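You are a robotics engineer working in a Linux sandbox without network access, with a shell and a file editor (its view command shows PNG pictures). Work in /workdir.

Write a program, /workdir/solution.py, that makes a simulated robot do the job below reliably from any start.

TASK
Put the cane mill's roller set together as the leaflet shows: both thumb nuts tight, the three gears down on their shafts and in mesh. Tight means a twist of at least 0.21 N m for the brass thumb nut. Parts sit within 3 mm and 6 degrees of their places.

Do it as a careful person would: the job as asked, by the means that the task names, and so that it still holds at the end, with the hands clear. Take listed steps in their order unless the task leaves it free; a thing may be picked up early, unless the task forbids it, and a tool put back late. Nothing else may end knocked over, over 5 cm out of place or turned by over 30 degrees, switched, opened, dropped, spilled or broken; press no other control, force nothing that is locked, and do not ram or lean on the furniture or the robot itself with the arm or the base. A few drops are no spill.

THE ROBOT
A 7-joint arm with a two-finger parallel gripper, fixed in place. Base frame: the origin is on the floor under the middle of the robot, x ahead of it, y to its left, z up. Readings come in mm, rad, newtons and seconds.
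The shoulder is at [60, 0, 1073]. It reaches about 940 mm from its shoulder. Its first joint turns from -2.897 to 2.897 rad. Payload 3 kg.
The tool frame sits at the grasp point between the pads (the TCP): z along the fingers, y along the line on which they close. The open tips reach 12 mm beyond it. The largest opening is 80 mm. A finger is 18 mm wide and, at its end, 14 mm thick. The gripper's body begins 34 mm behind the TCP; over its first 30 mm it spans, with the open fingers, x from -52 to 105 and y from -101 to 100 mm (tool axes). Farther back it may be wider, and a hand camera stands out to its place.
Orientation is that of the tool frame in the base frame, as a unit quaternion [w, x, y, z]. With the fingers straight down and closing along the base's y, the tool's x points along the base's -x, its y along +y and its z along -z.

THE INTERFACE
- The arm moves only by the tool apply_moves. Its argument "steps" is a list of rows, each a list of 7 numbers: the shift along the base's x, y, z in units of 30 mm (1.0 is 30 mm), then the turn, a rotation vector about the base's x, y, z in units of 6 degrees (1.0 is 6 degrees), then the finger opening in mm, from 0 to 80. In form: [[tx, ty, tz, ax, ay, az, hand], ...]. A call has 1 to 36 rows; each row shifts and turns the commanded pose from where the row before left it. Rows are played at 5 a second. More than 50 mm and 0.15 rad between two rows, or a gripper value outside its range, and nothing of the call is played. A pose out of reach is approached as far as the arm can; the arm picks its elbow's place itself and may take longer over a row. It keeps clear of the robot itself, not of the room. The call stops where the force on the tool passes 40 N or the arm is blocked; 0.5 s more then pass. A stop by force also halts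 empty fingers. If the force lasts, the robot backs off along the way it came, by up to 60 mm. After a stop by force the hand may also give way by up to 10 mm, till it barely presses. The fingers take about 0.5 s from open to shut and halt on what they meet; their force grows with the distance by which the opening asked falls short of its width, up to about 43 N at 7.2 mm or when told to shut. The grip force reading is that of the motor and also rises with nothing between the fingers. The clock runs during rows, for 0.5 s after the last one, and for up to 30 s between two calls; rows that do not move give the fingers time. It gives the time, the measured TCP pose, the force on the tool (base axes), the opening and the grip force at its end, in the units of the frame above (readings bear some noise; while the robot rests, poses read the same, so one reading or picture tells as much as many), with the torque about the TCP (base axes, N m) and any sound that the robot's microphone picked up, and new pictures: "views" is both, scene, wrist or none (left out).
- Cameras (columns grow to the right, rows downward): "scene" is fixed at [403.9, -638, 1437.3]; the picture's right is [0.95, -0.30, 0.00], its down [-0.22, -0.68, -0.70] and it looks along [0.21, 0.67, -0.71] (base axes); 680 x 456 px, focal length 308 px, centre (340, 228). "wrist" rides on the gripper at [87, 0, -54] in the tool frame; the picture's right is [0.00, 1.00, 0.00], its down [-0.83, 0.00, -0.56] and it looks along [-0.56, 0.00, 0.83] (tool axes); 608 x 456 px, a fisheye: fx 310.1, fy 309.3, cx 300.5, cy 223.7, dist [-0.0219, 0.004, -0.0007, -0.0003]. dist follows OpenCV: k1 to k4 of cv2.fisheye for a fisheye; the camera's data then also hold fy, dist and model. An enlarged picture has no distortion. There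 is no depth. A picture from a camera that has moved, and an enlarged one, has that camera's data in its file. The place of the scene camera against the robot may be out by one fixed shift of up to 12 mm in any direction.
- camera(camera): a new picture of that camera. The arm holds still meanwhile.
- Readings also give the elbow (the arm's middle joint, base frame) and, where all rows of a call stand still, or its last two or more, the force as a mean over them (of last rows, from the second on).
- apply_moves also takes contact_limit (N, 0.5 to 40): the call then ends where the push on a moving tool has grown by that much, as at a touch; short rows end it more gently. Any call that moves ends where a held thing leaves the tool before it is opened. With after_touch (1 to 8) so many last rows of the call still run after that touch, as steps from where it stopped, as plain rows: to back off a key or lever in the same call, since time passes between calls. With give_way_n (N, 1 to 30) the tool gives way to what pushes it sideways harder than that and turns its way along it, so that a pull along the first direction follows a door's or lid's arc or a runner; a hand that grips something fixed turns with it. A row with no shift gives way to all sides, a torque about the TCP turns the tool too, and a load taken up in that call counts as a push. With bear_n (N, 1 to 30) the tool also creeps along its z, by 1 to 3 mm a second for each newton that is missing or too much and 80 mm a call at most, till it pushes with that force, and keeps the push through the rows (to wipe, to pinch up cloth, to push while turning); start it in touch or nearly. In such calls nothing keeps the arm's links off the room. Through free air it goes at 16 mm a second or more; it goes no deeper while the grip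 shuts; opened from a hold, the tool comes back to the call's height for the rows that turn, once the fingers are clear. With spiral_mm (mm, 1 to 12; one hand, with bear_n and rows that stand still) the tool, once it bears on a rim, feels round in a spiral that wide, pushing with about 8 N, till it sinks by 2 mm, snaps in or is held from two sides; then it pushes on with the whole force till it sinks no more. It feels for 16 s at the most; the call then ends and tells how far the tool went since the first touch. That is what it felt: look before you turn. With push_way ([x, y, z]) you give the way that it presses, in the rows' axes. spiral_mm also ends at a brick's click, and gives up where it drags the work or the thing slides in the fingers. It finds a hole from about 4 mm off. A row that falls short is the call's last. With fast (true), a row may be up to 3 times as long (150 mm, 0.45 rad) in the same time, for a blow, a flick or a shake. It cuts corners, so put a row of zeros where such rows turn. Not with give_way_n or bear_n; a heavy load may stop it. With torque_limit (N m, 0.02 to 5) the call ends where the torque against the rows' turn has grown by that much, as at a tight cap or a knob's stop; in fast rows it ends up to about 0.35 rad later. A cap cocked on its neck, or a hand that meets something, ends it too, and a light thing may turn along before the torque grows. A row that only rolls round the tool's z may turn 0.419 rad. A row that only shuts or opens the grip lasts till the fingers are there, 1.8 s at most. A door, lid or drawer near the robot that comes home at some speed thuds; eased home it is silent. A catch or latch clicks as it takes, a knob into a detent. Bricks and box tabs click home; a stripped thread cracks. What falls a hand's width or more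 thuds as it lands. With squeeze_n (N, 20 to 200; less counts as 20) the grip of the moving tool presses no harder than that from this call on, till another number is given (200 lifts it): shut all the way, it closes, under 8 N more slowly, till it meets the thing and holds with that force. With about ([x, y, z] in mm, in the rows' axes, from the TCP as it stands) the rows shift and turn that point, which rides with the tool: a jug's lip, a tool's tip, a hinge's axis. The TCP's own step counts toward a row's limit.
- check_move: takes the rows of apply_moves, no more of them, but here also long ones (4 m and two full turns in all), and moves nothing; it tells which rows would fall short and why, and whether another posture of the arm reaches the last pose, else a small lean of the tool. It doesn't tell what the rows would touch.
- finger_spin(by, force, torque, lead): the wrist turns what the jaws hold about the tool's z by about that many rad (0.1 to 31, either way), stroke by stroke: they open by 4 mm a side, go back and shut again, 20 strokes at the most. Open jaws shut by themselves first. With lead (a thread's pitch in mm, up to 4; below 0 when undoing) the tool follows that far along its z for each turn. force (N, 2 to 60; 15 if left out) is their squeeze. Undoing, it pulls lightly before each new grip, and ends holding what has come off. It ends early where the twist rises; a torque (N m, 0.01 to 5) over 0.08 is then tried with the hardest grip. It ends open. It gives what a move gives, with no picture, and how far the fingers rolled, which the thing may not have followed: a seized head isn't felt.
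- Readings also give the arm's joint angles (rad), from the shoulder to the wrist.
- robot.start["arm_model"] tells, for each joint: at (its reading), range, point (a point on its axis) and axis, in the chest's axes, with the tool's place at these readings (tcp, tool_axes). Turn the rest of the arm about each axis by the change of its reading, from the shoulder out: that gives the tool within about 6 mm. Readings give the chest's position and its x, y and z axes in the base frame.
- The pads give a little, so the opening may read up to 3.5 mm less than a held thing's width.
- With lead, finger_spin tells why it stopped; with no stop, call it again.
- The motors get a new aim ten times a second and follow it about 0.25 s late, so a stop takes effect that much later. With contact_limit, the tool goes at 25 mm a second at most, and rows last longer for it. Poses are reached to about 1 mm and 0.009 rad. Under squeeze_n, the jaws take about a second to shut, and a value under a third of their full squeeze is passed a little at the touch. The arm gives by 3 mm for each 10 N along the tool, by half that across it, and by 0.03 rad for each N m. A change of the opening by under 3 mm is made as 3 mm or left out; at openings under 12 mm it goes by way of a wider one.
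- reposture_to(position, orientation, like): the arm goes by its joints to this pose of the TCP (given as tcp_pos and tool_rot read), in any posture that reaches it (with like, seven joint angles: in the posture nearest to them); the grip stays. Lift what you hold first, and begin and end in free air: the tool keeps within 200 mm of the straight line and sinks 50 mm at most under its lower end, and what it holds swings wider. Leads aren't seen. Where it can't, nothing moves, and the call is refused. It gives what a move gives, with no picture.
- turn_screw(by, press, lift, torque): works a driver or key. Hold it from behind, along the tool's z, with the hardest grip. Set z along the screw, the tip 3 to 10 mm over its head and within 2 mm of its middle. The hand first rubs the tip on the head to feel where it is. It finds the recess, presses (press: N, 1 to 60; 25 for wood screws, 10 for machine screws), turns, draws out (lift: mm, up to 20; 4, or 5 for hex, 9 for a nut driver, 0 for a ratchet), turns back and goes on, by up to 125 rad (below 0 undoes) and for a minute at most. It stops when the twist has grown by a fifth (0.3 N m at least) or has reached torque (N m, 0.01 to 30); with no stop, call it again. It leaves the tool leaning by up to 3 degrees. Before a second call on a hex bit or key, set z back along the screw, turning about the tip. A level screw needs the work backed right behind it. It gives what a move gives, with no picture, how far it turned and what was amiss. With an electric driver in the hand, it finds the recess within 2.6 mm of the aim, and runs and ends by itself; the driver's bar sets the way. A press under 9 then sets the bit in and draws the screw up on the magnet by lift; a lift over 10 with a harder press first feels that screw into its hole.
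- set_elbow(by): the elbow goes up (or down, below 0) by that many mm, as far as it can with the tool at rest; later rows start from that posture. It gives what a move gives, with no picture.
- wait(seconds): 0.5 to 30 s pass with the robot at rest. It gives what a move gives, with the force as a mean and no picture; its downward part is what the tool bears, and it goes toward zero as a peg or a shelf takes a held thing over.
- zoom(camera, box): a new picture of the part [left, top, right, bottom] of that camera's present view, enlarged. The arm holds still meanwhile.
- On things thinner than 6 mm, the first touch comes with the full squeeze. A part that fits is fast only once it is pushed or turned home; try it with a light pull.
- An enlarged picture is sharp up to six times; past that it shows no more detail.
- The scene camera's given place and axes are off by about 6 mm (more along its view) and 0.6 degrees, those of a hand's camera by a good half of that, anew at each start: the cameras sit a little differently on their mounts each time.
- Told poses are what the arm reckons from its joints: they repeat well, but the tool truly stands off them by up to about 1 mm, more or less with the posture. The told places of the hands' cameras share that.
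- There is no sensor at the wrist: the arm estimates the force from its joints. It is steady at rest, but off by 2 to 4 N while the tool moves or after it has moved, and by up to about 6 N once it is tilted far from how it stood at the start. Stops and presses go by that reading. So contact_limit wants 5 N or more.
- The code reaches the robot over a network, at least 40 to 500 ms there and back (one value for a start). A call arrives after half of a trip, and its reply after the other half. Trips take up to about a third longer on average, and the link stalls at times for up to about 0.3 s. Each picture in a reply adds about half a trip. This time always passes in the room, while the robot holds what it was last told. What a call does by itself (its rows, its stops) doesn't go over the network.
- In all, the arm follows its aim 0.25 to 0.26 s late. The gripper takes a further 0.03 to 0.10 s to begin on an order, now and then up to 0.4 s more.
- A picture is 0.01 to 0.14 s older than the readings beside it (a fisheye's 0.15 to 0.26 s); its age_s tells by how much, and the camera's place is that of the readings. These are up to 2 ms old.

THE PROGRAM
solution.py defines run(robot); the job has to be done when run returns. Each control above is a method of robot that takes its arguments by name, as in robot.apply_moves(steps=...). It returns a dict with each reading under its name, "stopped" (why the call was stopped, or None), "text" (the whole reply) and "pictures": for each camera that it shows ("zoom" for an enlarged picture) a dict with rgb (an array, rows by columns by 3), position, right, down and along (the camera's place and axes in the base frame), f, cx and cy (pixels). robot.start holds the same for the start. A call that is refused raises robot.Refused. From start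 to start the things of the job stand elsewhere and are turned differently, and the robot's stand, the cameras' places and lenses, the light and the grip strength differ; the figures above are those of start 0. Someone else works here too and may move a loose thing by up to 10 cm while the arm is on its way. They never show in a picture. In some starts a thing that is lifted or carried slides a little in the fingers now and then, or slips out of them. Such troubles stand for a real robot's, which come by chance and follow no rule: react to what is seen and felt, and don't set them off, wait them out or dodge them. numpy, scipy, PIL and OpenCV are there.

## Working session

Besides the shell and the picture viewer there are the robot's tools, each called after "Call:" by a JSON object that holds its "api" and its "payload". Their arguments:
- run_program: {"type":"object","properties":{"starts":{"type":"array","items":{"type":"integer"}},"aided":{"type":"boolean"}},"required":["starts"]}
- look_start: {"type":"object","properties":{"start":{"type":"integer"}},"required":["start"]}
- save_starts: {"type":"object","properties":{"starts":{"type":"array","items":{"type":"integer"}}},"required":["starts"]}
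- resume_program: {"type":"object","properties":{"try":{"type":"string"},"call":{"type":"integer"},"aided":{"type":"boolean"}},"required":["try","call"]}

Start 0 reads:
clock: 0.0
tcp_pos: [423.6, 306.7, 1013.2]
tool_rot: [0.0, -0.001, 1.0, 0.0]
contact_force: [0.0, 0.0, 0.0]
moment: [0.0, 0.0, 0.0]
opening: 80.1
finger_force: 0.0
joint angles: [0.7, -0.143, 0.002, 2.393, 0.0, 0.89, 0.698]
elbow: [88.0, 24.0, 1398.1]
chest position: [0.0, -0.1, 1073.2]
chest axes: [[1.0, 0.0, 0.0], [0.0, 1.0, 0.0], [0.0, 0.0, 1.0]]
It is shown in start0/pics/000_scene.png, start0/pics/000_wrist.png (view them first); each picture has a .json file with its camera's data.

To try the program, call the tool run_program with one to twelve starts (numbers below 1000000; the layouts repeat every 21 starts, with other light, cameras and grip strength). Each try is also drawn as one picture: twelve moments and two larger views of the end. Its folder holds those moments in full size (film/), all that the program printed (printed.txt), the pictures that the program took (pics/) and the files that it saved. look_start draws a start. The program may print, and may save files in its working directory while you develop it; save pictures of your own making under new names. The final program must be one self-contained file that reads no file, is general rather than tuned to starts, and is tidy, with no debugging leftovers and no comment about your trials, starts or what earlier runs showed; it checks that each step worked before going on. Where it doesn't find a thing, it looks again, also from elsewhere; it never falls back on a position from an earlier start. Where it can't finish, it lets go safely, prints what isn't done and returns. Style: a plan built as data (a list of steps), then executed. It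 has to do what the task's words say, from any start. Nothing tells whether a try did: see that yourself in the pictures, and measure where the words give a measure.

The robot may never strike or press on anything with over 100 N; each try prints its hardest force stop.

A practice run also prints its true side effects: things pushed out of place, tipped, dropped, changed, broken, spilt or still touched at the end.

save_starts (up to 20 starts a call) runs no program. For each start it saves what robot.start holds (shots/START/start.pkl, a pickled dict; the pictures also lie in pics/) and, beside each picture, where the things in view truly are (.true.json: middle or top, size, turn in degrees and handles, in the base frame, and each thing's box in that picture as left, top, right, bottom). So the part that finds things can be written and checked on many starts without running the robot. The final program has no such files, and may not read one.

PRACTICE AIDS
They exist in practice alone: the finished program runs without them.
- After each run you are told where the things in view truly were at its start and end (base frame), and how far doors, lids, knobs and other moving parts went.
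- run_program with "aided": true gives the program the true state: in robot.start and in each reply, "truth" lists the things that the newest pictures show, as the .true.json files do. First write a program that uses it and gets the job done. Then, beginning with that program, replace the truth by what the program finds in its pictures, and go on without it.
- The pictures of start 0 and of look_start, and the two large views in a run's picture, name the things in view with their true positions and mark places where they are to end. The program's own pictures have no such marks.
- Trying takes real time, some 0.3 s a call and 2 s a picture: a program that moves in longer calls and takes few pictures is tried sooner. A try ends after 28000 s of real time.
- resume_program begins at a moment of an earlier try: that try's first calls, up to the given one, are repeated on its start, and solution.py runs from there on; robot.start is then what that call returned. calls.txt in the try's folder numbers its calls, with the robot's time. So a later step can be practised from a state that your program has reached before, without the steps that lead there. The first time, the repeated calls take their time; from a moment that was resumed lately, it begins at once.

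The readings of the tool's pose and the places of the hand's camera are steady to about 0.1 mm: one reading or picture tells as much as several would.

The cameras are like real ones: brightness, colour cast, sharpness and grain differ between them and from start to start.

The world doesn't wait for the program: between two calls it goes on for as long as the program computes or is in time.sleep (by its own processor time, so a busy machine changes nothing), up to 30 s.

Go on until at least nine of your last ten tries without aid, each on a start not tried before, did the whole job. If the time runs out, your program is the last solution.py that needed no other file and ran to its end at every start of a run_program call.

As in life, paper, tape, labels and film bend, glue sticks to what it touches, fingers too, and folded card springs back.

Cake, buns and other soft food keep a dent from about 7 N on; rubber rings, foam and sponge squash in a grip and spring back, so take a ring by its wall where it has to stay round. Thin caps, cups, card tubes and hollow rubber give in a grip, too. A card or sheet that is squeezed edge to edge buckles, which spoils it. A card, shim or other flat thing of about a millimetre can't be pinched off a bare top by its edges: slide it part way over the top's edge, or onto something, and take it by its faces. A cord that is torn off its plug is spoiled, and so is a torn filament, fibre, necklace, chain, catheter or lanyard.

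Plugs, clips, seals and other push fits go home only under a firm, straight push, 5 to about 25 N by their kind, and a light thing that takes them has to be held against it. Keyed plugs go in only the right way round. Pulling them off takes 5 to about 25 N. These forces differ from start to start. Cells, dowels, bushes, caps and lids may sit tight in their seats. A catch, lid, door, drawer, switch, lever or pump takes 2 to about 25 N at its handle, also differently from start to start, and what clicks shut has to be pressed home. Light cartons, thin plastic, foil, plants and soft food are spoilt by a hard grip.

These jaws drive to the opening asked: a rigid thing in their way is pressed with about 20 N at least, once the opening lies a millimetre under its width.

```bash
cd /workdir; ls -laR . | head -50; cat start0/pics/*.json; nproc; python3 -V; pip list 2>/dev/null
```

```text
.:
total 16
drwxr-xr-x  4 agent agent 4096 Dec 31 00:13 .
drwxr-xr-x 22 root  root  4096 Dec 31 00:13 ..
drwxr-xr-x  2 agent agent 4096 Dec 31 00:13 pics
drwxr-xr-x  3 agent agent 4096 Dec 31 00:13 start0

./pics:
total 8
drwxr-xr-x 2 agent agent 4096 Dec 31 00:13 .
drwxr-xr-x 4 agent agent 4096 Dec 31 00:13 ..

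./start0:
total 12
drwxr-xr-x 3 agent agent 4096 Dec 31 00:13 .
drwxr-xr-x 4 agent agent 4096 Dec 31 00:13 ..
drwxr-xr-x 2 agent agent 4096 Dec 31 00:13 pics

./start0/pics:
total 816
drwxr-xr-x 2 agent agent   4096 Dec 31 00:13 .
drwxr-xr-x 3 agent agent   4096 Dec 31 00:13 ..
-rw-r--r-- 1 agent agent    197 Jan  1  1970 000_scene.json
-rw-r--r-- 1 agent agent 483243 Jan  1  1970 000_scene.png
-rw-r--r-- 1 agent agent    270 Jan  1  1970 000_wrist.json
-rw-r--r-- 1 agent agent 334925 Jan  1  1970 000_wrist.png
{"position": [403.9, -638.0, 1437.3], "right": [0.9528, -0.3036, 0.0], "down": [-0.2156, -0.6766, -0.7041], "along": [0.2138, 0.6708, -0.7101], "f": 308.1, "cx": 340.0, "cy": 228.0, "age_s": 0.088}{"position": [337.0, 305.6, 1066.9], "right": [-0.002, 1.0, -0.0005], "down": [0.8269, 0.0019, 0.5623], "along": [0.5623, 0.0007, -0.8269], "f": 310.1, "cx": 300.5, "cy": 223.7, "fy": 309.3, "dist": [-0.0219, 0.004, -0.0007, -0.0003], "model": "fisheye", "age_s": 0.251}2
Python 3.13.15
```

View /workdir/start0/pics/000_scene.png

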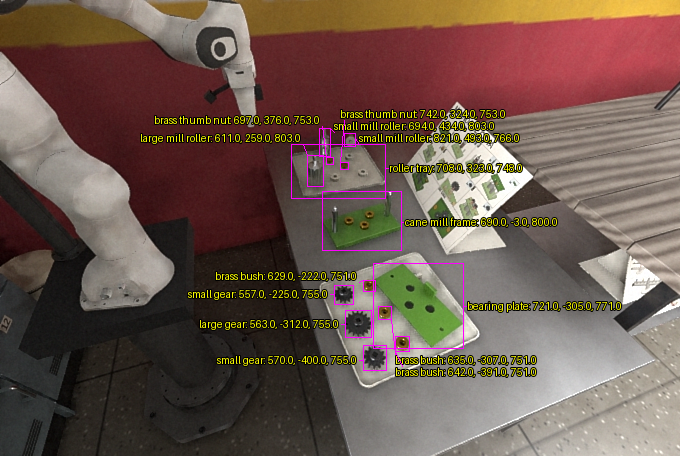

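View /workdir/start0/pics/000_wrist.png

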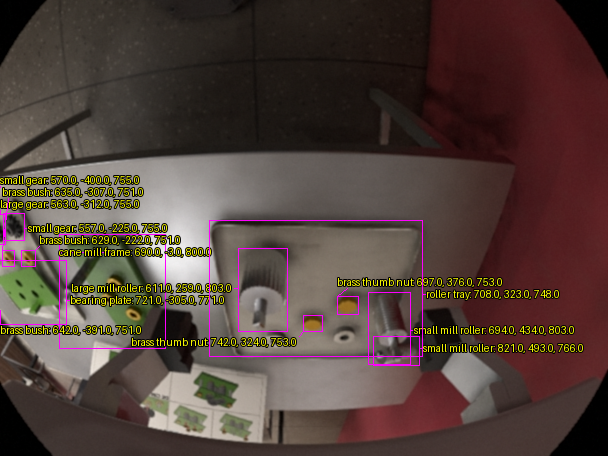

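Call:
{"api": "save_starts", "payload": {"starts": [0,1,2,3,4,5,6,7,8,9,10,11,12,13,14,15,16,17,18,19]}}

```text
shots/0: start.pkl, pics/000_scene.true.json, pics/000_wrist.true.json
shots/1: start.pkl, pics/000_scene.true.json, pics/000_wrist.true.json
shots/2: start.pkl, pics/000_scene.true.json, pics/000_wrist.true.json
shots/3: start.pkl, pics/000_scene.true.json, pics/000_wrist.true.json
shots/4: start.pkl, pics/000_scene.true.json, pics/000_wrist.true.json
shots/5: start.pkl, pics/000_scene.true.json, pics/000_wrist.true.json
shots/6: start.pkl, pics/000_scene.true.json, pics/000_wrist.true.json
shots/7: start.pkl, pics/000_scene.true.json, pics/000_wrist.true.json
shots/8: start.pkl, pics/000_scene.true.json, pics/000_wrist.true.json
shots/9: start.pkl, pics/000_scene.true.json, pics/000_wrist.true.json
shots/10: start.pkl, pics/000_scene.true.json, pics/000_wrist.true.json
shots/11: start.pkl, pics/000_scene.true.json, pics/000_wrist.true.json
shots/12: start.pkl, pics/000_scene.true.json, pics/000_wrist.true.json
shots/13: start.pkl, pics/000_scene.true.json, pics/000_wrist.true.json
shots/14: start.pkl, pics/000_scene.true.json, pics/000_wrist.true.json
shots/15: start.pkl, pics/000_scene.true.json, pics/000_wrist.true.json
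shots/16: start.pkl, pics/000_scene.true.json, pics/000_wrist.true.json
shots/17: start.pkl, pics/000_scene.true.json, pics/000_wrist.true.json
shots/18: start.pkl, pics/000_scene.true.json, pics/000_wrist.true.json
shots/19: start.pkl, pics/000_scene.true.json, pics/000_wrist.true.json
```

Call:
{"api": "look_start", "payload": {"start": 1}}

```text
clock: 0.0
tcp_pos: [302.3, -291.1, 1025.4]
tool_rot: [-0.002, -0.003, 1.0, 0.0]
contact_force: [0.0, 0.0, 0.0]
moment: [0.0, 0.0, 0.0]
opening: 80.0
finger_force: 0.0
joint angles: [-0.826, -0.464, -0.049, 2.665, -0.03, 0.942, -0.857]
elbow: [11.1, 47.1, 1391.8]
chest position: [-0.0, 0.1, 1073.1]
chest axes: [[1.0, 0.0, 0.0], [0.0, 1.0, 0.0], [0.0, 0.0, 1.0]]
pictures: runs/002_start1/pics/000_scene.png, runs/002_start1/pics/000_wrist.png
```

```bash
cd /workdir; cat shots/0/pics/000_scene.true.json; echo; cat shots/0/pics/000_wrist.true.json; python3 -c "
import pickle
d=pickle.load(open('shots/0/start.pkl','rb'))
for k,v in d.items():
    if k=='pictures':
        for c,p in v.items(): print(c,{a:(b if a!='rgb' else b.shape) for a,b in p.items()})
    else: print(k,v)
"; python3 -c "import cv2,scipy,numpy;print(cv2.__version__,scipy.__version__,numpy.__version__)"; python3 -c "import matplotlib"; free -g
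```

```text
{"time_s": 0.0, "things": [{"name": "cane mill frame", "centre": [690.0, -3.0, 800.0], "size": [220.0, 122.0, 121.0], "yaw": -175.0, "tilt": 0, "foot_top_z": [740.0, 861.0], "box": [322, 191, 401, 250]}, {"name": "large mill roller", "centre": [611.0, 259.0, 803.0], "size": [54.0, 54.0, 119.0], "yaw": -151.0, "tilt": 0, "foot_top_z": [744.0, 863.0], "box": [307, 155, 323, 186]}, {"name": "brass bush", "centre": [629.0, -222.0, 751.0], "size": [32.0, 32.0, 14.0], "yaw": 4.0, "tilt": 0, "foot_top_z": [744.0, 758.0], "box": [363, 280, 375, 291]}, {"name": "large gear", "centre": [563.0, -312.0, 755.0], "size": [64.0, 64.0, 22.0], "yaw": -86.0, "tilt": 0, "foot_top_z": [744.0, 766.0], "box": [345, 310, 371, 337]}, {"name": "small mill roller", "centre": [821.0, 493.0, 766.0], "size": [42.0, 42.0, 119.0], "yaw": 170.0, "tilt": 106, "foot_top_z": [726.0, 806.0], "box": [344, 133, 355, 146]}, {"name": "brass bush", "centre": [635.0, -307.0, 751.0], "size": [32.0, 32.0, 14.0], "yaw": 4.0, "tilt": 0, "foot_top_z": [744.0, 758.0], "box": [378, 306, 391, 319]}, {"name": "small gear", "centre": [557.0, -225.0, 755.0], "size": [50.0, 50.0, 22.0], "yaw": -69.0, "tilt": 0, "foot_top_z": [744.0, 766.0], "box": [334, 285, 353, 304]}, {"name": "small mill roller", "centre": [694.0, 434.0, 803.0], "size": [42.0, 42.0, 119.0], "yaw": -177.0, "tilt": 0, "foot_top_z": [744.0, 863.0], "box": [319, 128, 330, 156]}, {"name": "brass bush", "centre": [642.0, -391.0, 751.0], "size": [32.0, 32.0, 14.0], "yaw": 4.0, "tilt": 0, "foot_top_z": [744.0, 758.0], "box": [395, 336, 409, 351]}, {"name": "small gear", "centre": [570.0, -400.0, 755.0], "size": [50.0, 50.0, 22.0], "yaw": -52.0, "tilt": 0, "foot_top_z": [744.0, 766.0], "box": [363, 345, 386, 370]}, {"name": "bearing plate", "centre":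 [721.0, -305.0, 771.0], "size": [216.0, 104.0, 30.0], "yaw": 105.0, "tilt": 0, "foot_top_z": [756.0, 786.0], "box": [373, 263, 463, 348]}, {"name": "brass thumb nut", "centre": [742.0, 324.0, 753.0], "size": [30.0, 30.0, 18.0], "yaw": 76.0, "tilt": 0, "foot_top_z": [744.0, 761.0], "box": [340, 162, 348, 169]}, {"name": "brass thumb nut", "centre": [697.0, 376.0, 753.0], "size": [30.0, 30.0, 18.0], "yaw": -29.0, "tilt": 0, "foot_top_z": [744.0, 761.0], "box": [326, 157, 333, 164]}, {"name": "roller tray", "centre": [708.0, 323.0, 748.0], "size": [280.0, 310.0, 17.0], "yaw": -92.0, "tilt": 0, "foot_top_z": [740.0, 757.0], "box": [291, 144, 385, 198]}]}
{"time_s": 0.0, "things": [{"name": "cane mill frame", "centre": [690.0, -3.0, 800.0], "size": [220.0, 122.0, 121.0], "yaw": -175.0, "tilt": 0, "foot_top_z": [740.0, 861.0], "box": [59, 234, 165, 348]}, {"name": "large mill roller", "centre": [611.0, 259.0, 803.0], "size": [54.0, 54.0, 119.0], "yaw": -151.0, "tilt": 0, "foot_top_z": [744.0, 863.0], "box": [238, 248, 287, 331]}, {"name": "brass bush", "centre": [629.0, -222.0, 751.0], "size": [32.0, 32.0, 14.0], "yaw": 4.0, "tilt": 0, "foot_top_z": [744.0, 758.0], "box": [21, 250, 35, 266]}, {"name": "large gear", "centre": [563.0, -312.0, 755.0], "size": [64.0, 64.0, 22.0], "yaw": -86.0, "tilt": 0, "foot_top_z": [744.0, 766.0], "box": [-17, 214, 5, 244]}, {"name": "small mill roller", "centre": [821.0, 493.0, 766.0], "size": [42.0, 42.0, 119.0], "yaw": 170.0, "tilt": 106, "foot_top_z": [726.0, 806.0], "box": [373, 336, 419, 365]}, {"name": "brass bush", "centre": [635.0, -307.0, 751.0], "size": [32.0, 32.0, 14.0], "yaw": 4.0, "tilt": 0, "foot_top_z": [744.0, 758.0], "box": [2, 250, 14, 266]}, {"name": "small gear", "centre": [557.0, -225.0, 755.0], "size": [50.0, 50.0, 22.0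], "yaw": -69.0, "tilt": 0, "foot_top_z": [744.0, 766.0], "box": [3, 213, 24, 240]}, {"name": "small mill roller", "centre": [694.0, 434.0, 803.0], "size": [42.0, 42.0, 119.0], "yaw": -177.0, "tilt": 0, "foot_top_z": [744.0, 863.0], "box": [368, 292, 410, 364]}, {"name": "brass bush", "centre": [642.0, -391.0, 751.0], "size": [32.0, 32.0, 14.0], "yaw": 4.0, "tilt": 0, "foot_top_z": [744.0, 758.0], "box": [-14, 251, -2, 265]}, {"name": "small gear", "centre": [570.0, -400.0, 755.0], "size": [50.0, 50.0, 22.0], "yaw": -52.0, "tilt": 0, "foot_top_z": [744.0, 766.0], "box": [-30, 220, -14, 243]}, {"name": "bearing plate", "centre": [721.0, -305.0, 771.0], "size": [216.0, 104.0, 30.0], "yaw": 105.0, "tilt": 0, "foot_top_z": [756.0, 786.0], "box": [-6, 260, 66, 324]}, {"name": "brass thumb nut", "centre": [742.0, 324.0, 753.0], "size": [30.0, 30.0, 18.0], "yaw": 76.0, "tilt": 0, "foot_top_z": [744.0, 761.0], "box": [303, 315, 322, 331]}, {"name": "brass thumb nut", "centre": [697.0, 376.0, 753.0], "size": [30.0, 30.0, 18.0], "yaw": -29.0, "tilt": 0, "foot_top_z": [744.0, 761.0], "box": [337, 296, 358, 314]}, {"name": "roller tray", "centre": [708.0, 323.0, 748.0], "size": [280.0, 310.0, 17.0], "yaw": -92.0, "tilt": 0, "foot_top_z": [740.0, 757.0], "box": [209, 220, 422, 356]}]}stopped None
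text clock: 0.0
tcp_pos: [423.6, 306.7, 1013.2]
tool_rot: [0.0, -0.001, 1.0, 0.0]
contact_force: [0.0, 0.0, 0.0]
moment: [0.0, 0.0, 0.0]
opening: 80.1
finger_force: 0.0
joint angles: [0.7, -0.143, 0.002, 2.393, 0.0, 0.89, 0.698]
elbow: [88.0, 24.0, 1398.1]
chest position: [0.0, -0.1, 1073.2]
chest axes: [[1.0, 0.0, 0.0], [0.0, 1.0, 0.0], [0.0, 0.0, 1.0]]
clock 0.0
tcp_pos [423.6, 306.7, 1013.2]
tool_rot [0.0, -0.001, 1.0, 0.0]
contact_force [0.0, 0.0, 0.0]
moment [0.0, 0.0, 0.0]
opening 80.1
finger_force 0.0
joint angles [0.7, -0.143, 0.002, 2.393, 0.0, 0.89, 0.698]
elbow [88.0, 24.0, 1398.1]
chest position [0.0, -0.1, 1073.2]
chest axes [[1.0, 0.0, 0.0], [0.0, 1.0, 0.0], [0.0, 0.0, 1.0]]
scene {'position': array([ 403.9, -638. , 1437.3]), 'right': array([ 0.9528, -0.3036,  0.    ]), 'down': array([-0.2156, -0.6766, -0.7041]), 'along': array([ 0.2138,  0.6708, -0.7101]), 'f': 308.1, 'cx': 340.0, 'cy': 228.0, 'age_s': 0.088, 'rgb': (456, 680, 3)}
wrist {'position': array([ 337. ,  305.6, 1066.9]), 'right': array([-2.e-03,  1.e+00, -5.e-04]), 'down': array([0.8269, 0.0019, 0.5623]), 'along': array([ 5.623e-01,  7.000e-04, -8.269e-01]), 'f': 310.1, 'cx': 300.5, 'cy': 223.7, 'fy': 309.3, 'dist': array([-0.0219,  0.004 , -0.0007, -0.0003]), 'model': 'fisheye', 'age_s': 0.251, 'rgb': (456, 608, 3)}
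arm_model {'at': [0.69918, -0.14224, 0.00122, 2.39302, 0.00035, 0.89029, 0.69866], 'range': [[-2.86234, 2.86234], [-1.72788, 1.72788], [-2.86234, 2.86234], [0.10472, 3.03687], [-2.86234, 2.86234], [-0.57596, 3.12414], [-3.64774, 2.07694]], 'point': [[60.0, 0.0, 0.0], [60.0, 0.0, 0.0], [25.7, -28.8, 312.8], [88.1, 23.8, 324.5], [356.1, 249.7, 147.2], [356.1, 249.7, 147.2], [423.5, 306.4, 40.3]], 'axis': [[0.0, 0.0, 1.0], [-0.6436, 0.7653, 0.0], [-0.1085, -0.0913, 0.9899], [-0.6446, 0.7646, -0.0002], [0.5946, 0.5011, -0.6288], [-0.6443, 0.7647, 0.0002], [0.0004, 0.0005, -1.0]], 'slides': [False, False, False, False, False, False, False], 'tcp': [423.5, 306.5, -59.7], 'tool_axes': [[-1.0, -0.0016, -0.0004], [-0.0016, 1.0, 0.0005], [0.0004, 0.0005, -1.0]]}
4.12.0 1.16.1 2.3.5
               total        used        free      shared  buff/cache   available
Mem:               3           0           3           0           0           3
Swap:              0           0           0Traceback (most recent call last):
  File "<string>", line 1, in <module>
    import matplotlib
ModuleNotFoundError: No module named 'matplotlib'
```

View /workdir/runs/002_start1/pics/000_scene.png

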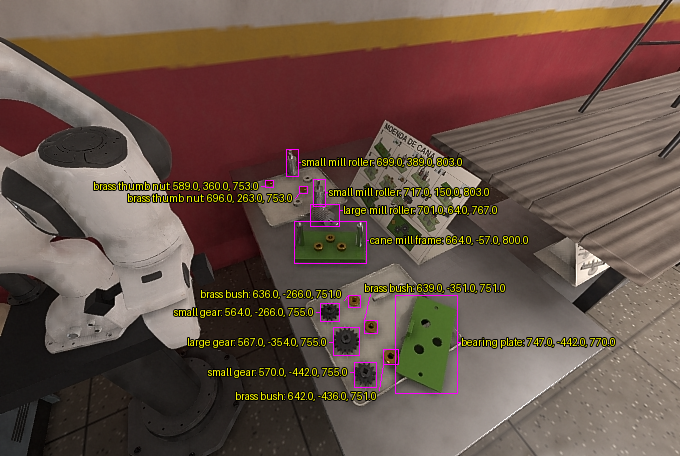

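```bash
cd /workdir; cat > tab.py <<'E'
import json,pickle,sys
for s in map(int,sys.argv[1:]):
    d=pickle.load(open(f'shots/{s}/start.pkl','rb'))
    print('== start',s,d['tcp_pos'],d['chest position'],'scene',d['pictures']['scene']['position'],d['pictures']['scene']['f'])
    t=json.load(open(f'shots/{s}/pics/000_scene.true.json'))['things']
    for x in sorted(t,key=lambda x:x['name']):
        print('  ',x['name'].ljust(18),x['centre'],x['size'],'yaw',x['yaw'],'tilt',x['tilt'],x['foot_top_z'], {k:v for k,v in x.items() if k not in('name','centre','size','yaw','tilt','foot_top_z','box')} or '')
E
python3 tab.py 0 1 2 3 4 5 6 7 8 9 10 11 12 13 14 15 16 17 18 19 | grep -v -e bush -e gear
```

```text
== start 0 [423.6, 306.7, 1013.2] [0.0, -0.1, 1073.2] scene [ 403.9 -638.  1437.3] 308.1
   bearing plate      [721.0, -305.0, 771.0] [216.0, 104.0, 30.0] yaw 105.0 tilt 0 [756.0, 786.0] 
   brass thumb nut    [742.0, 324.0, 753.0] [30.0, 30.0, 18.0] yaw 76.0 tilt 0 [744.0, 761.0] 
   brass thumb nut    [697.0, 376.0, 753.0] [30.0, 30.0, 18.0] yaw -29.0 tilt 0 [744.0, 761.0] 
   cane mill frame    [690.0, -3.0, 800.0] [220.0, 122.0, 121.0] yaw -175.0 tilt 0 [740.0, 861.0] 
   large mill roller  [611.0, 259.0, 803.0] [54.0, 54.0, 119.0] yaw -151.0 tilt 0 [744.0, 863.0] 
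   roller tray        [708.0, 323.0, 748.0] [280.0, 310.0, 17.0] yaw -92.0 tilt 0 [740.0, 757.0] 
   small mill roller  [821.0, 493.0, 766.0] [42.0, 42.0, 119.0] yaw 170.0 tilt 106 [726.0, 806.0] 
   small mill roller  [694.0, 434.0, 803.0] [42.0, 42.0, 119.0] yaw -177.0 tilt 0 [744.0, 863.0] 
== start 1 [302.3, -291.1, 1025.4] [-0.0, 0.1, 1073.1] scene [ 405.7 -638.5 1437.5] 291.5
   bearing plate      [747.0, -442.0, 770.0] [216.0, 104.0, 30.0] yaw -141.0 tilt 2 [752.0, 788.0] 
   brass thumb nut    [589.0, 360.0, 753.0] [30.0, 30.0, 18.0] yaw -174.0 tilt 0 [744.0, 761.0] 
   brass thumb nut    [696.0, 263.0, 753.0] [30.0, 30.0, 18.0] yaw -131.0 tilt 0 [744.0, 761.0] 
   cane mill frame    [664.0, -57.0, 800.0] [220.0, 122.0, 121.0] yaw -27.0 tilt 0 [740.0, 861.0] 
   large mill roller  [701.0, 64.0, 767.0] [54.0, 54.0, 119.0] yaw -159.0 tilt 90 [734.0, 800.0] 
   small mill roller  [699.0, 389.0, 803.0] [42.0, 42.0, 119.0] yaw 89.0 tilt 0 [744.0, 863.0] 
   small mill roller  [717.0, 150.0, 803.0] [42.0, 42.0, 119.0] yaw -173.0 tilt 0 [744.0, 863.0] 
== start 2 [143.4, 500.6, 1083.8] [0.0, 0.2, 1073.0] scene [ 221.4  643.8 1433.3] 293.1
   bearing plate      [792.0, 220.0, 771.0] [216.0, 104.0, 30.0] yaw -108.0 tilt 2 [753.0, 788.0] 
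   brass thumb nut    [123.0, 647.0, 753.0] [30.0, 30.0, 18.0] yaw 69.0 tilt 0 [744.0, 761.0] 
   brass thumb nut    [208.0, 682.0, 753.0] [30.0, 30.0, 18.0] yaw -19.0 tilt 0 [744.0, 761.0] 
   cane mill frame    [424.0, 518.0, 800.0] [220.0, 122.0, 121.0] yaw -128.0 tilt 0 [740.0, 861.0] 
   large mill roller  [267.0, 566.0, 803.0] [54.0, 54.0, 119.0] yaw -55.0 tilt 0 [744.0, 863.0] 
   roller tray        [201.0, 659.0, 748.0] [280.0, 310.0, 17.0] yaw -49.0 tilt 0 [740.0, 757.0] 
   small mill roller  [198.0, 826.0, 803.0] [42.0, 42.0, 119.0] yaw -61.0 tilt 0 [744.0, 863.0] 
   small mill roller  [257.0, 761.0, 803.0] [42.0, 42.0, 119.0] yaw 88.0 tilt 0 [744.0, 863.0] 
== start 3 [312.9, 454.2, 1029.1] [0.1, 0.0, 1073.1] scene [ 395.   644.3 1273.8] 301.0
   bearing plate      [723.0, 265.0, 771.0] [216.0, 104.0, 30.0] yaw -114.0 tilt 1 [754.0, 787.0] 
   brass thumb nut    [272.0, 602.0, 753.0] [30.0, 30.0, 18.0] yaw -110.0 tilt 0 [744.0, 761.0] 
   brass thumb nut    [-4.0, 720.0, 749.0] [30.0, 30.0, 18.0] yaw 170.0 tilt 0 [740.0, 757.0] 
   cane mill frame    [494.0, 527.0, 800.0] [220.0, 122.0, 121.0] yaw 127.0 tilt 0 [740.0, 861.0] 
   large mill roller  [282.0, 440.0, 767.0] [54.0, 54.0, 119.0] yaw 43.0 tilt 90 [730.0, 803.0] 
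   roller tray        [188.0, 682.0, 748.0] [280.0, 310.0, 17.0] yaw -45.0 tilt 0 [740.0, 757.0] 
   small mill roller  [120.0, 864.0, 766.0] [42.0, 42.0, 119.0] yaw -142.0 tilt 105 [727.0, 804.0] 
   small mill roller  [171.0, 668.0, 803.0] [42.0, 42.0, 119.0] yaw 60.0 tilt 0 [744.0, 863.0] 
== start 4 [447.4, 258.4, 1066.7] [0.0, 0.1, 1072.9] scene [  62.9 -641.7 1440.8] 318.6
   bearing plate      [779.0, -168.0, 770.0] [216.0, 104.0, 30.0] yaw -160.0 tilt 1 [754.0, 787.0] 
   brass thumb nut    [512.0, 529.0, 753.0] [30.0, 30.0, 18.0] yaw -2.0 tilt 0 [744.0, 761.0] 
   brass thumb nut    [717.0, 357.0, 753.0] [30.0, 30.0, 18.0] yaw -29.0 tilt 0 [744.0, 761.0] 
   cane mill frame    [769.0, 150.0, 800.0] [220.0, 122.0, 121.0] yaw 69.0 tilt 0 [740.0, 861.0] 
   large mill roller  [560.0, 102.0, 799.0] [54.0, 54.0, 119.0] yaw 92.0 tilt 0 [740.0, 859.0] 
   roller tray        [649.0, 443.0, 748.0] [280.0, 310.0, 17.0] yaw -85.0 tilt 0 [740.0, 757.0] 
   small mill roller  [768.0, 543.0, 803.0] [42.0, 42.0, 119.0] yaw -41.0 tilt 0 [744.0, 863.0] 
   small mill roller  [573.0, 656.0, 761.0] [42.0, 42.0, 119.0] yaw 4.0 tilt 90 [732.0, 789.0] 
== start 5 [369.0, 129.3, 1042.7] [-0.1, 0.2, 1072.9] scene [ 400.6 -637.5 1437.2] 314.8
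   bearing plate      [769.0, -204.0, 771.0] [216.0, 104.0, 30.0] yaw -90.0 tilt 0 [756.0, 786.0] 
   brass thumb nut    [815.0, 434.0, 753.0] [30.0, 30.0, 18.0] yaw 126.0 tilt 0 [744.0, 761.0] 
   brass thumb nut    [826.0, 333.0, 753.0] [30.0, 30.0, 18.0] yaw 88.0 tilt 0 [744.0, 761.0] 
   cane mill frame    [764.0, 100.0, 800.0] [220.0, 122.0, 121.0] yaw 30.0 tilt 0 [740.0, 861.0] 
   large mill roller  [583.0, 217.0, 799.0] [54.0, 54.0, 119.0] yaw 49.0 tilt 0 [740.0, 859.0] 
   small mill roller  [606.0, 530.0, 803.0] [42.0, 42.0, 119.0] yaw 30.0 tilt 0 [744.0, 863.0] 
   small mill roller  [751.0, 326.0, 803.0] [42.0, 42.0, 119.0] yaw -23.0 tilt 0 [744.0, 863.0] 
== start 6 [484.6, 26.3, 992.1] [0.2, 0.1, 1073.1] scene [  57.2  503.3 1274. ] 227.9
   bearing plate      [593.0, 334.0, 771.0] [216.0, 104.0, 30.0] yaw -63.0 tilt 0 [756.0, 786.0] 
   brass thumb nut    [195.0, 683.0, 753.0] [30.0, 30.0, 18.0] yaw -1.0 tilt 0 [744.0, 761.0] 
   brass thumb nut    [-13.0, 619.0, 753.0] [30.0, 30.0, 18.0] yaw 138.0 tilt 0 [744.0, 761.0] 
   cane mill frame    [405.0, 544.0, 800.0] [220.0, 122.0, 121.0] yaw 147.0 tilt 0 [740.0, 861.0] 
   large mill roller  [89.0, 507.0, 803.0] [54.0, 54.0, 119.0] yaw 145.0 tilt 0 [744.0, 863.0] 
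   small mill roller  [135.0, 831.0, 803.0] [42.0, 42.0, 119.0] yaw 122.0 tilt 0 [744.0, 863.0] 
   small mill roller  [92.0, 671.0, 803.0] [42.0, 42.0, 119.0] yaw -64.0 tilt 0 [744.0, 863.0] 
== start 7 [359.2, -394.1, 997.2] [0.1, 0.1, 1072.9] scene [ 400.3 -648.4 1432.2] 227.9
   bearing plate      [298.0, -672.0, 771.0] [216.0, 104.0, 30.0] yaw 76.0 tilt 0 [756.0, 786.0] 
   brass thumb nut    [817.0, -169.0, 749.0] [30.0, 30.0, 18.0] yaw -103.0 tilt 0 [740.0, 757.0] 
   brass thumb nut    [703.0, -54.0, 749.0] [30.0, 30.0, 18.0] yaw 3.0 tilt 0 [740.0, 757.0] 
   cane mill frame    [477.0, -478.0, 800.0] [220.0, 122.0, 121.0] yaw -171.0 tilt 0 [740.0, 861.0] 
   large mill roller  [388.0, -329.0, 799.0] [54.0, 54.0, 119.0] yaw -117.0 tilt 0 [740.0, 859.0] 
   leaflet            [679.0, -649.0, 873.0] [420.0, 193.0, 265.0] yaw -146.0 tilt 0 [740.0, 1005.0] 
   roller tray        [644.0, -237.0, 748.0] [280.0, 310.0, 17.0] yaw -138.0 tilt 0 [740.0, 757.0] 
   small mill roller  [759.0, -106.0, 799.0] [42.0, 42.0, 119.0] yaw 63.0 tilt 0 [740.0, 859.0] 
   small mill roller  [607.0, -125.0, 803.0] [42.0, 42.0, 119.0] yaw -172.0 tilt 0 [744.0, 863.0] 
== start 8 [404.1, 209.6, 1035.7] [-0.2, -0.0, 1073.0] scene [ 219.1  642.7 1433.7] 290.6
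   bearing plate      [637.0, 354.0, 771.0] [216.0, 104.0, 30.0] yaw 104.0 tilt 0 [756.0, 786.0] 
   brass thumb nut    [130.0, 757.0, 753.0] [30.0, 30.0, 18.0] yaw 179.0 tilt 0 [744.0, 761.0] 
   brass thumb nut    [55.0, 737.0, 753.0] [30.0, 30.0, 18.0] yaw -69.0 tilt 0 [744.0, 761.0] 
   cane mill frame    [394.0, 475.0, 800.0] [220.0, 122.0, 121.0] yaw -159.0 tilt 0 [740.0, 861.0] 
   large mill roller  [177.0, 598.0, 803.0] [54.0, 54.0, 119.0] yaw -63.0 tilt 0 [744.0, 863.0] 
   small mill roller  [274.0, 652.0, 803.0] [42.0, 42.0, 119.0] yaw -44.0 tilt 0 [744.0, 863.0] 
== start 9 [110.8, 412.3, 1083.7] [-0.1, 0.1, 1073.0] scene [ 406.6 -636.4 1440.5] 330.9
   bearing plate      [637.0, 381.0, 770.0] [216.0, 104.0, 30.0] yaw 66.0 tilt 1 [754.0, 787.0] 
   brass thumb nut    [14.0, 812.0, 753.0] [30.0, 30.0, 18.0] yaw -178.0 tilt 0 [744.0, 761.0] 
   brass thumb nut    [216.0, 712.0, 753.0] [30.0, 30.0, 18.0] yaw 37.0 tilt 0 [744.0, 761.0] 
   cane mill frame    [380.0, 515.0, 800.0] [220.0, 122.0, 121.0] yaw 57.0 tilt 0 [740.0, 861.0] 
   large mill roller  [154.0, 635.0, 803.0] [54.0, 54.0, 119.0] yaw 48.0 tilt 0 [744.0, 863.0] 
   small mill roller  [327.0, 749.0, 766.0] [42.0, 42.0, 119.0] yaw -115.0 tilt 104 [729.0, 803.0] 
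   small mill roller  [203.0, 845.0, 803.0] [42.0, 42.0, 119.0] yaw 42.0 tilt 0 [744.0, 863.0] 
== start 10 [285.8, 427.7, 1061.5] [0.1, -0.1, 1073.0] scene [ 398.7  646.4 1432.6] 313.2
   bearing plate      [670.0, 221.0, 770.0] [216.0, 104.0, 30.0] yaw 94.0 tilt 2 [752.0, 788.0] 
   brass thumb nut    [-71.0, 725.0, 749.0] [30.0, 30.0, 18.0] yaw 161.0 tilt 0 [740.0, 757.0] 
   brass thumb nut    [193.0, 623.0, 753.0] [30.0, 30.0, 18.0] yaw 156.0 tilt 0 [744.0, 761.0] 
   cane mill frame    [356.0, 522.0, 800.0] [220.0, 122.0, 121.0] yaw 180.0 tilt 0 [740.0, 861.0] 
   large mill roller  [114.0, 535.0, 803.0] [54.0, 54.0, 119.0] yaw 43.0 tilt 0 [744.0, 863.0] 
   roller tray        [117.0, 682.0, 748.0] [280.0, 310.0, 17.0] yaw -45.0 tilt 0 [740.0, 757.0] 
   small mill roller  [155.0, 729.0, 803.0] [42.0, 42.0, 119.0] yaw -122.0 tilt 0 [744.0, 863.0] 
   small mill roller  [86.0, 792.0, 803.0] [42.0, 42.0, 119.0] yaw 85.0 tilt 0 [744.0, 863.0] 
== start 11 [372.0, -230.7, 1060.3] [-0.0, 0.2, 1073.0] scene [  64.7  495.6 1280.8] 259.8
   bearing plate      [695.0, -412.0, 770.0] [216.0, 104.0, 30.0] yaw 85.0 tilt 2 [752.0, 789.0] 
   brass thumb nut    [542.0, 464.0, 749.0] [30.0, 30.0, 18.0] yaw 142.0 tilt 0 [740.0, 757.0] 
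   brass thumb nut    [570.0, 378.0, 753.0] [30.0, 30.0, 18.0] yaw -146.0 tilt 0 [744.0, 761.0] 
   cane mill frame    [615.0, -52.0, 800.0] [220.0, 122.0, 121.0] yaw -179.0 tilt 0 [740.0, 861.0] 
   large mill roller  [497.0, 60.0, 799.0] [54.0, 54.0, 119.0] yaw -180.0 tilt 0 [740.0, 859.0] 
   small mill roller  [489.0, 398.0, 803.0] [42.0, 42.0, 119.0] yaw -52.0 tilt 0 [744.0, 863.0] 
   small mill roller  [665.0, 323.0, 803.0] [42.0, 42.0, 119.0] yaw -132.0 tilt 0 [744.0, 863.0] 
== start 12 [437.2, 310.0, 1028.4] [-0.1, -0.1, 1072.8] scene [  60.4  501.9 1275.6] 300.1
   bearing plate      [702.0, 338.0, 771.0] [216.0, 104.0, 30.0] yaw -61.0 tilt 0 [756.0, 786.0] 
   brass thumb nut    [279.0, 613.0, 753.0] [30.0, 30.0, 18.0] yaw 35.0 tilt 0 [744.0, 761.0] 
   brass thumb nut    [118.0, 773.0, 749.0] [30.0, 30.0, 18.0] yaw 152.0 tilt 0 [740.0, 757.0] 
   cane mill frame    [468.0, 458.0, 800.0] [220.0, 122.0, 121.0] yaw -112.0 tilt 0 [740.0, 861.0] 
   large mill roller  [391.0, 277.0, 799.0] [54.0, 54.0, 119.0] yaw 126.0 tilt 0 [740.0, 859.0] 
   small mill roller  [203.0, 708.0, 803.0] [42.0, 42.0, 119.0] yaw 111.0 tilt 0 [744.0, 863.0] 
   small mill roller  [295.0, 758.0, 803.0] [42.0, 42.0, 119.0] yaw -138.0 tilt 0 [744.0, 863.0] 
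== start 13 [386.3, 344.7, 1034.4] [-0.0, 0.3, 1073.0] scene [ 401.9  500.8 1432.2] 350.5
   bearing plate      [813.0, 197.0, 771.0] [216.0, 104.0, 30.0] yaw -57.0 tilt 0 [756.0, 786.0] 
   brass thumb nut    [165.0, 749.0, 749.0] [30.0, 30.0, 18.0] yaw -74.0 tilt 0 [740.0, 757.0] 
   brass thumb nut    [322.0, 681.0, 753.0] [30.0, 30.0, 18.0] yaw 146.0 tilt 0 [744.0, 761.0] 
   cane mill frame    [532.0, 467.0, 800.0] [220.0, 122.0, 121.0] yaw 74.0 tilt 0 [740.0, 861.0] 
   large mill roller  [290.0, 468.0, 803.0] [54.0, 54.0, 119.0] yaw 161.0 tilt 0 [744.0, 863.0] 
   roller tray        [293.0, 647.0, 748.0] [280.0, 310.0, 17.0] yaw -45.0 tilt 0 [740.0, 757.0] 
   small mill roller  [319.0, 591.0, 778.0] [42.0, 42.0, 119.0] yaw 137.0 tilt 90 [749.0, 806.0] 
   small mill roller  [248.0, 783.0, 803.0] [42.0, 42.0, 119.0] yaw 19.0 tilt 0 [744.0, 863.0] 
== start 14 [39.7, 390.9, 1006.8] [0.2, -0.0, 1073.0] scene [ 219.1  496.6 1432.5] 268.9
   bearing plate      [696.0, 213.0, 769.0] [216.0, 104.0, 30.0] yaw 132.0 tilt 7 [740.0, 798.0] 
   brass thumb nut    [51.0, 767.0, 753.0] [30.0, 30.0, 18.0] yaw -138.0 tilt 0 [744.0, 761.0] 
   brass thumb nut    [192.0, 809.0, 753.0] [30.0, 30.0, 18.0] yaw -5.0 tilt 0 [744.0, 761.0] 
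   cane mill frame    [400.0, 554.0, 800.0] [220.0, 122.0, 121.0] yaw -152.0 tilt 0 [740.0, 861.0] 
   large mill roller  [237.0, 520.0, 767.0] [54.0, 54.0, 119.0] yaw 165.0 tilt 90 [735.0, 799.0] 
   roller tray        [114.0, 737.0, 748.0] [280.0, 310.0, 17.0] yaw -53.0 tilt 0 [740.0, 757.0] 
   small mill roller  [77.0, 817.0, 803.0] [42.0, 42.0, 119.0] yaw 132.0 tilt 0 [744.0, 863.0] 
   small mill roller  [209.0, 705.0, 803.0] [42.0, 42.0, 119.0] yaw -130.0 tilt 0 [744.0, 863.0] 
== start 15 [550.7, 53.6, 1096.1] [0.3, -0.1, 1073.0] scene [ 223.7  642.9 1434. ] 227.9
   bearing plate      [786.0, 195.0, 770.0] [216.0, 104.0, 30.0] yaw -63.0 tilt 2 [752.0, 788.0] 
   brass thumb nut    [148.0, 749.0, 753.0] [30.0, 30.0, 18.0] yaw -91.0 tilt 0 [744.0, 761.0] 
   brass thumb nut    [275.0, 715.0, 753.0] [30.0, 30.0, 18.0] yaw -168.0 tilt 0 [744.0, 761.0] 
   cane mill frame    [491.0, 499.0, 800.0] [220.0, 122.0, 121.0] yaw -61.0 tilt 0 [740.0, 861.0] 
   large mill roller  [351.0, 451.0, 767.0] [54.0, 54.0, 119.0] yaw 48.0 tilt 90 [730.0, 803.0] 
   small mill roller  [212.0, 796.0, 765.0] [42.0, 42.0, 119.0] yaw 125.0 tilt 90 [736.0, 794.0] 
   small mill roller  [305.0, 817.0, 765.0] [42.0, 42.0, 119.0] yaw 23.0 tilt 90 [735.0, 794.0] 
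== start 16 [381.8, -387.4, 1004.2] [0.2, 0.0, 1072.9] scene [ 228.4  487.9 1279.9] 297.7
   bearing plate      [373.0, -683.0, 771.0] [216.0, 104.0, 30.0] yaw 13.0 tilt 0 [756.0, 786.0] 
   brass thumb nut    [805.0, -140.0, 753.0] [30.0, 30.0, 18.0] yaw -169.0 tilt 0 [744.0, 761.0] 
   brass thumb nut    [874.0, -56.0, 753.0] [30.0, 30.0, 18.0] yaw 60.0 tilt 0 [744.0, 761.0] 
   cane mill frame    [617.0, -411.0, 800.0] [220.0, 122.0, 121.0] yaw -167.0 tilt 0 [740.0, 861.0] 
   large mill roller  [533.0, -215.0, 767.0] [54.0, 54.0, 119.0] yaw -42.0 tilt 90 [736.0, 798.0] 
   small mill roller  [912.0, -210.0, 803.0] [42.0, 42.0, 119.0] yaw -4.0 tilt 0 [744.0, 863.0] 
   small mill roller  [770.0, -276.0, 803.0] [42.0, 42.0, 119.0] yaw 19.0 tilt 0 [744.0, 863.0] 
== start 17 [421.8, -258.8, 1004.6] [0.1, 0.0, 1073.0] scene [ 229.4  490.2 1278.5] 313.3
   bearing plate      [810.0, -336.0, 770.0] [216.0, 104.0, 30.0] yaw 138.0 tilt 3 [750.0, 791.0] 
   brass thumb nut    [582.0, 387.0, 753.0] [30.0, 30.0, 18.0] yaw -93.0 tilt 0 [744.0, 761.0] 
   brass thumb nut    [693.0, 399.0, 753.0] [30.0, 30.0, 18.0] yaw 104.0 tilt 0 [744.0, 761.0] 
   cane mill frame    [774.0, 62.0, 800.0] [220.0, 122.0, 121.0] yaw -162.0 tilt 0 [740.0, 861.0] 
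   large mill roller  [559.0, 129.0, 799.0] [54.0, 54.0, 119.0] yaw 77.0 tilt 0 [740.0, 859.0] 
   small mill roller  [667.0, 576.0, 761.0] [42.0, 42.0, 119.0] yaw 8.0 tilt 90 [732.0, 789.0] 
   small mill roller  [784.0, 477.0, 803.0] [42.0, 42.0, 119.0] yaw -110.0 tilt 0 [744.0, 863.0] 
== start 18 [446.1, 39.8, 1027.6] [0.1, 0.2, 1073.0] scene [  61.5  651.8 1436.5] 227.9
   bearing plate      [743.0, 343.0, 771.0] [216.0, 104.0, 30.0] yaw -35.0 tilt 0 [756.0, 786.0] 
   brass thumb nut    [92.0, 806.0, 753.0] [30.0, 30.0, 18.0] yaw 131.0 tilt 0 [744.0, 761.0] 
   brass thumb nut    [162.0, 786.0, 753.0] [30.0, 30.0, 18.0] yaw -129.0 tilt 0 [744.0, 761.0] 
   cane mill frame    [427.0, 561.0, 800.0] [220.0, 122.0, 121.0] yaw 49.0 tilt 0 [740.0, 861.0] 
   large mill roller  [187.0, 642.0, 803.0] [54.0, 54.0, 119.0] yaw -160.0 tilt 0 [744.0, 863.0] 
   small mill roller  [88.0, 714.0, 803.0] [42.0, 42.0, 119.0] yaw -172.0 tilt 0 [744.0, 863.0] 
   small mill roller  [282.0, 826.0, 803.0] [42.0, 42.0, 119.0] yaw -127.0 tilt 0 [744.0, 863.0] 
== start 19 [383.8, -322.5, 1015.7] [-0.0, 0.2, 1073.1] scene [  61.2  489.7 1280.5] 290.4
   bearing plate      [764.0, -296.0, 770.0] [216.0, 104.0, 30.0] yaw -66.0 tilt 2 [752.0, 789.0] 
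   brass thumb nut    [776.0, 372.0, 753.0] [30.0, 30.0, 18.0] yaw -34.0 tilt 0 [744.0, 761.0] 
   brass thumb nut    [601.0, 562.0, 749.0] [30.0, 30.0, 18.0] yaw 96.0 tilt 0 [740.0, 757.0] 
   cane mill frame    [725.0, 96.0, 800.0] [220.0, 122.0, 121.0] yaw -102.0 tilt 0 [740.0, 861.0] 
   large mill roller  [587.0, 159.0, 799.0] [54.0, 54.0, 119.0] yaw 46.0 tilt 0 [740.0, 859.0] 
   small mill roller  [731.0, 513.0, 803.0] [42.0, 42.0, 119.0] yaw -125.0 tilt 0 [744.0, 863.0] 
   small mill roller  [579.0, 415.0, 803.0] [42.0, 42.0, 119.0] yaw -60.0 tilt 0 [744.0, 863.0] 
```

```bash
cd /workdir; mkdir -p v; python3 -c "
import pickle,cv2,numpy as np
for g in range(0,20,6):
    ims=[]
    for s in range(g,min(g+6,20)):
        d=pickle.load(open(f'shots/{s}/start.pkl','rb'))
        im=d['pictures']['scene']['rgb'][:,:,::-1].copy()
        cv2.putText(im,str(s),(10,30),0,1,(0,255,255),2); ims.append(im)
    while len(ims)<6: ims.append(ims[0]*0)
    cv2.imwrite(f'v/sc{g}.png',np.vstack([np.hstack(ims[i:i+2]) for i in (0,2,4)]))
"
```

```text
(no output)
```

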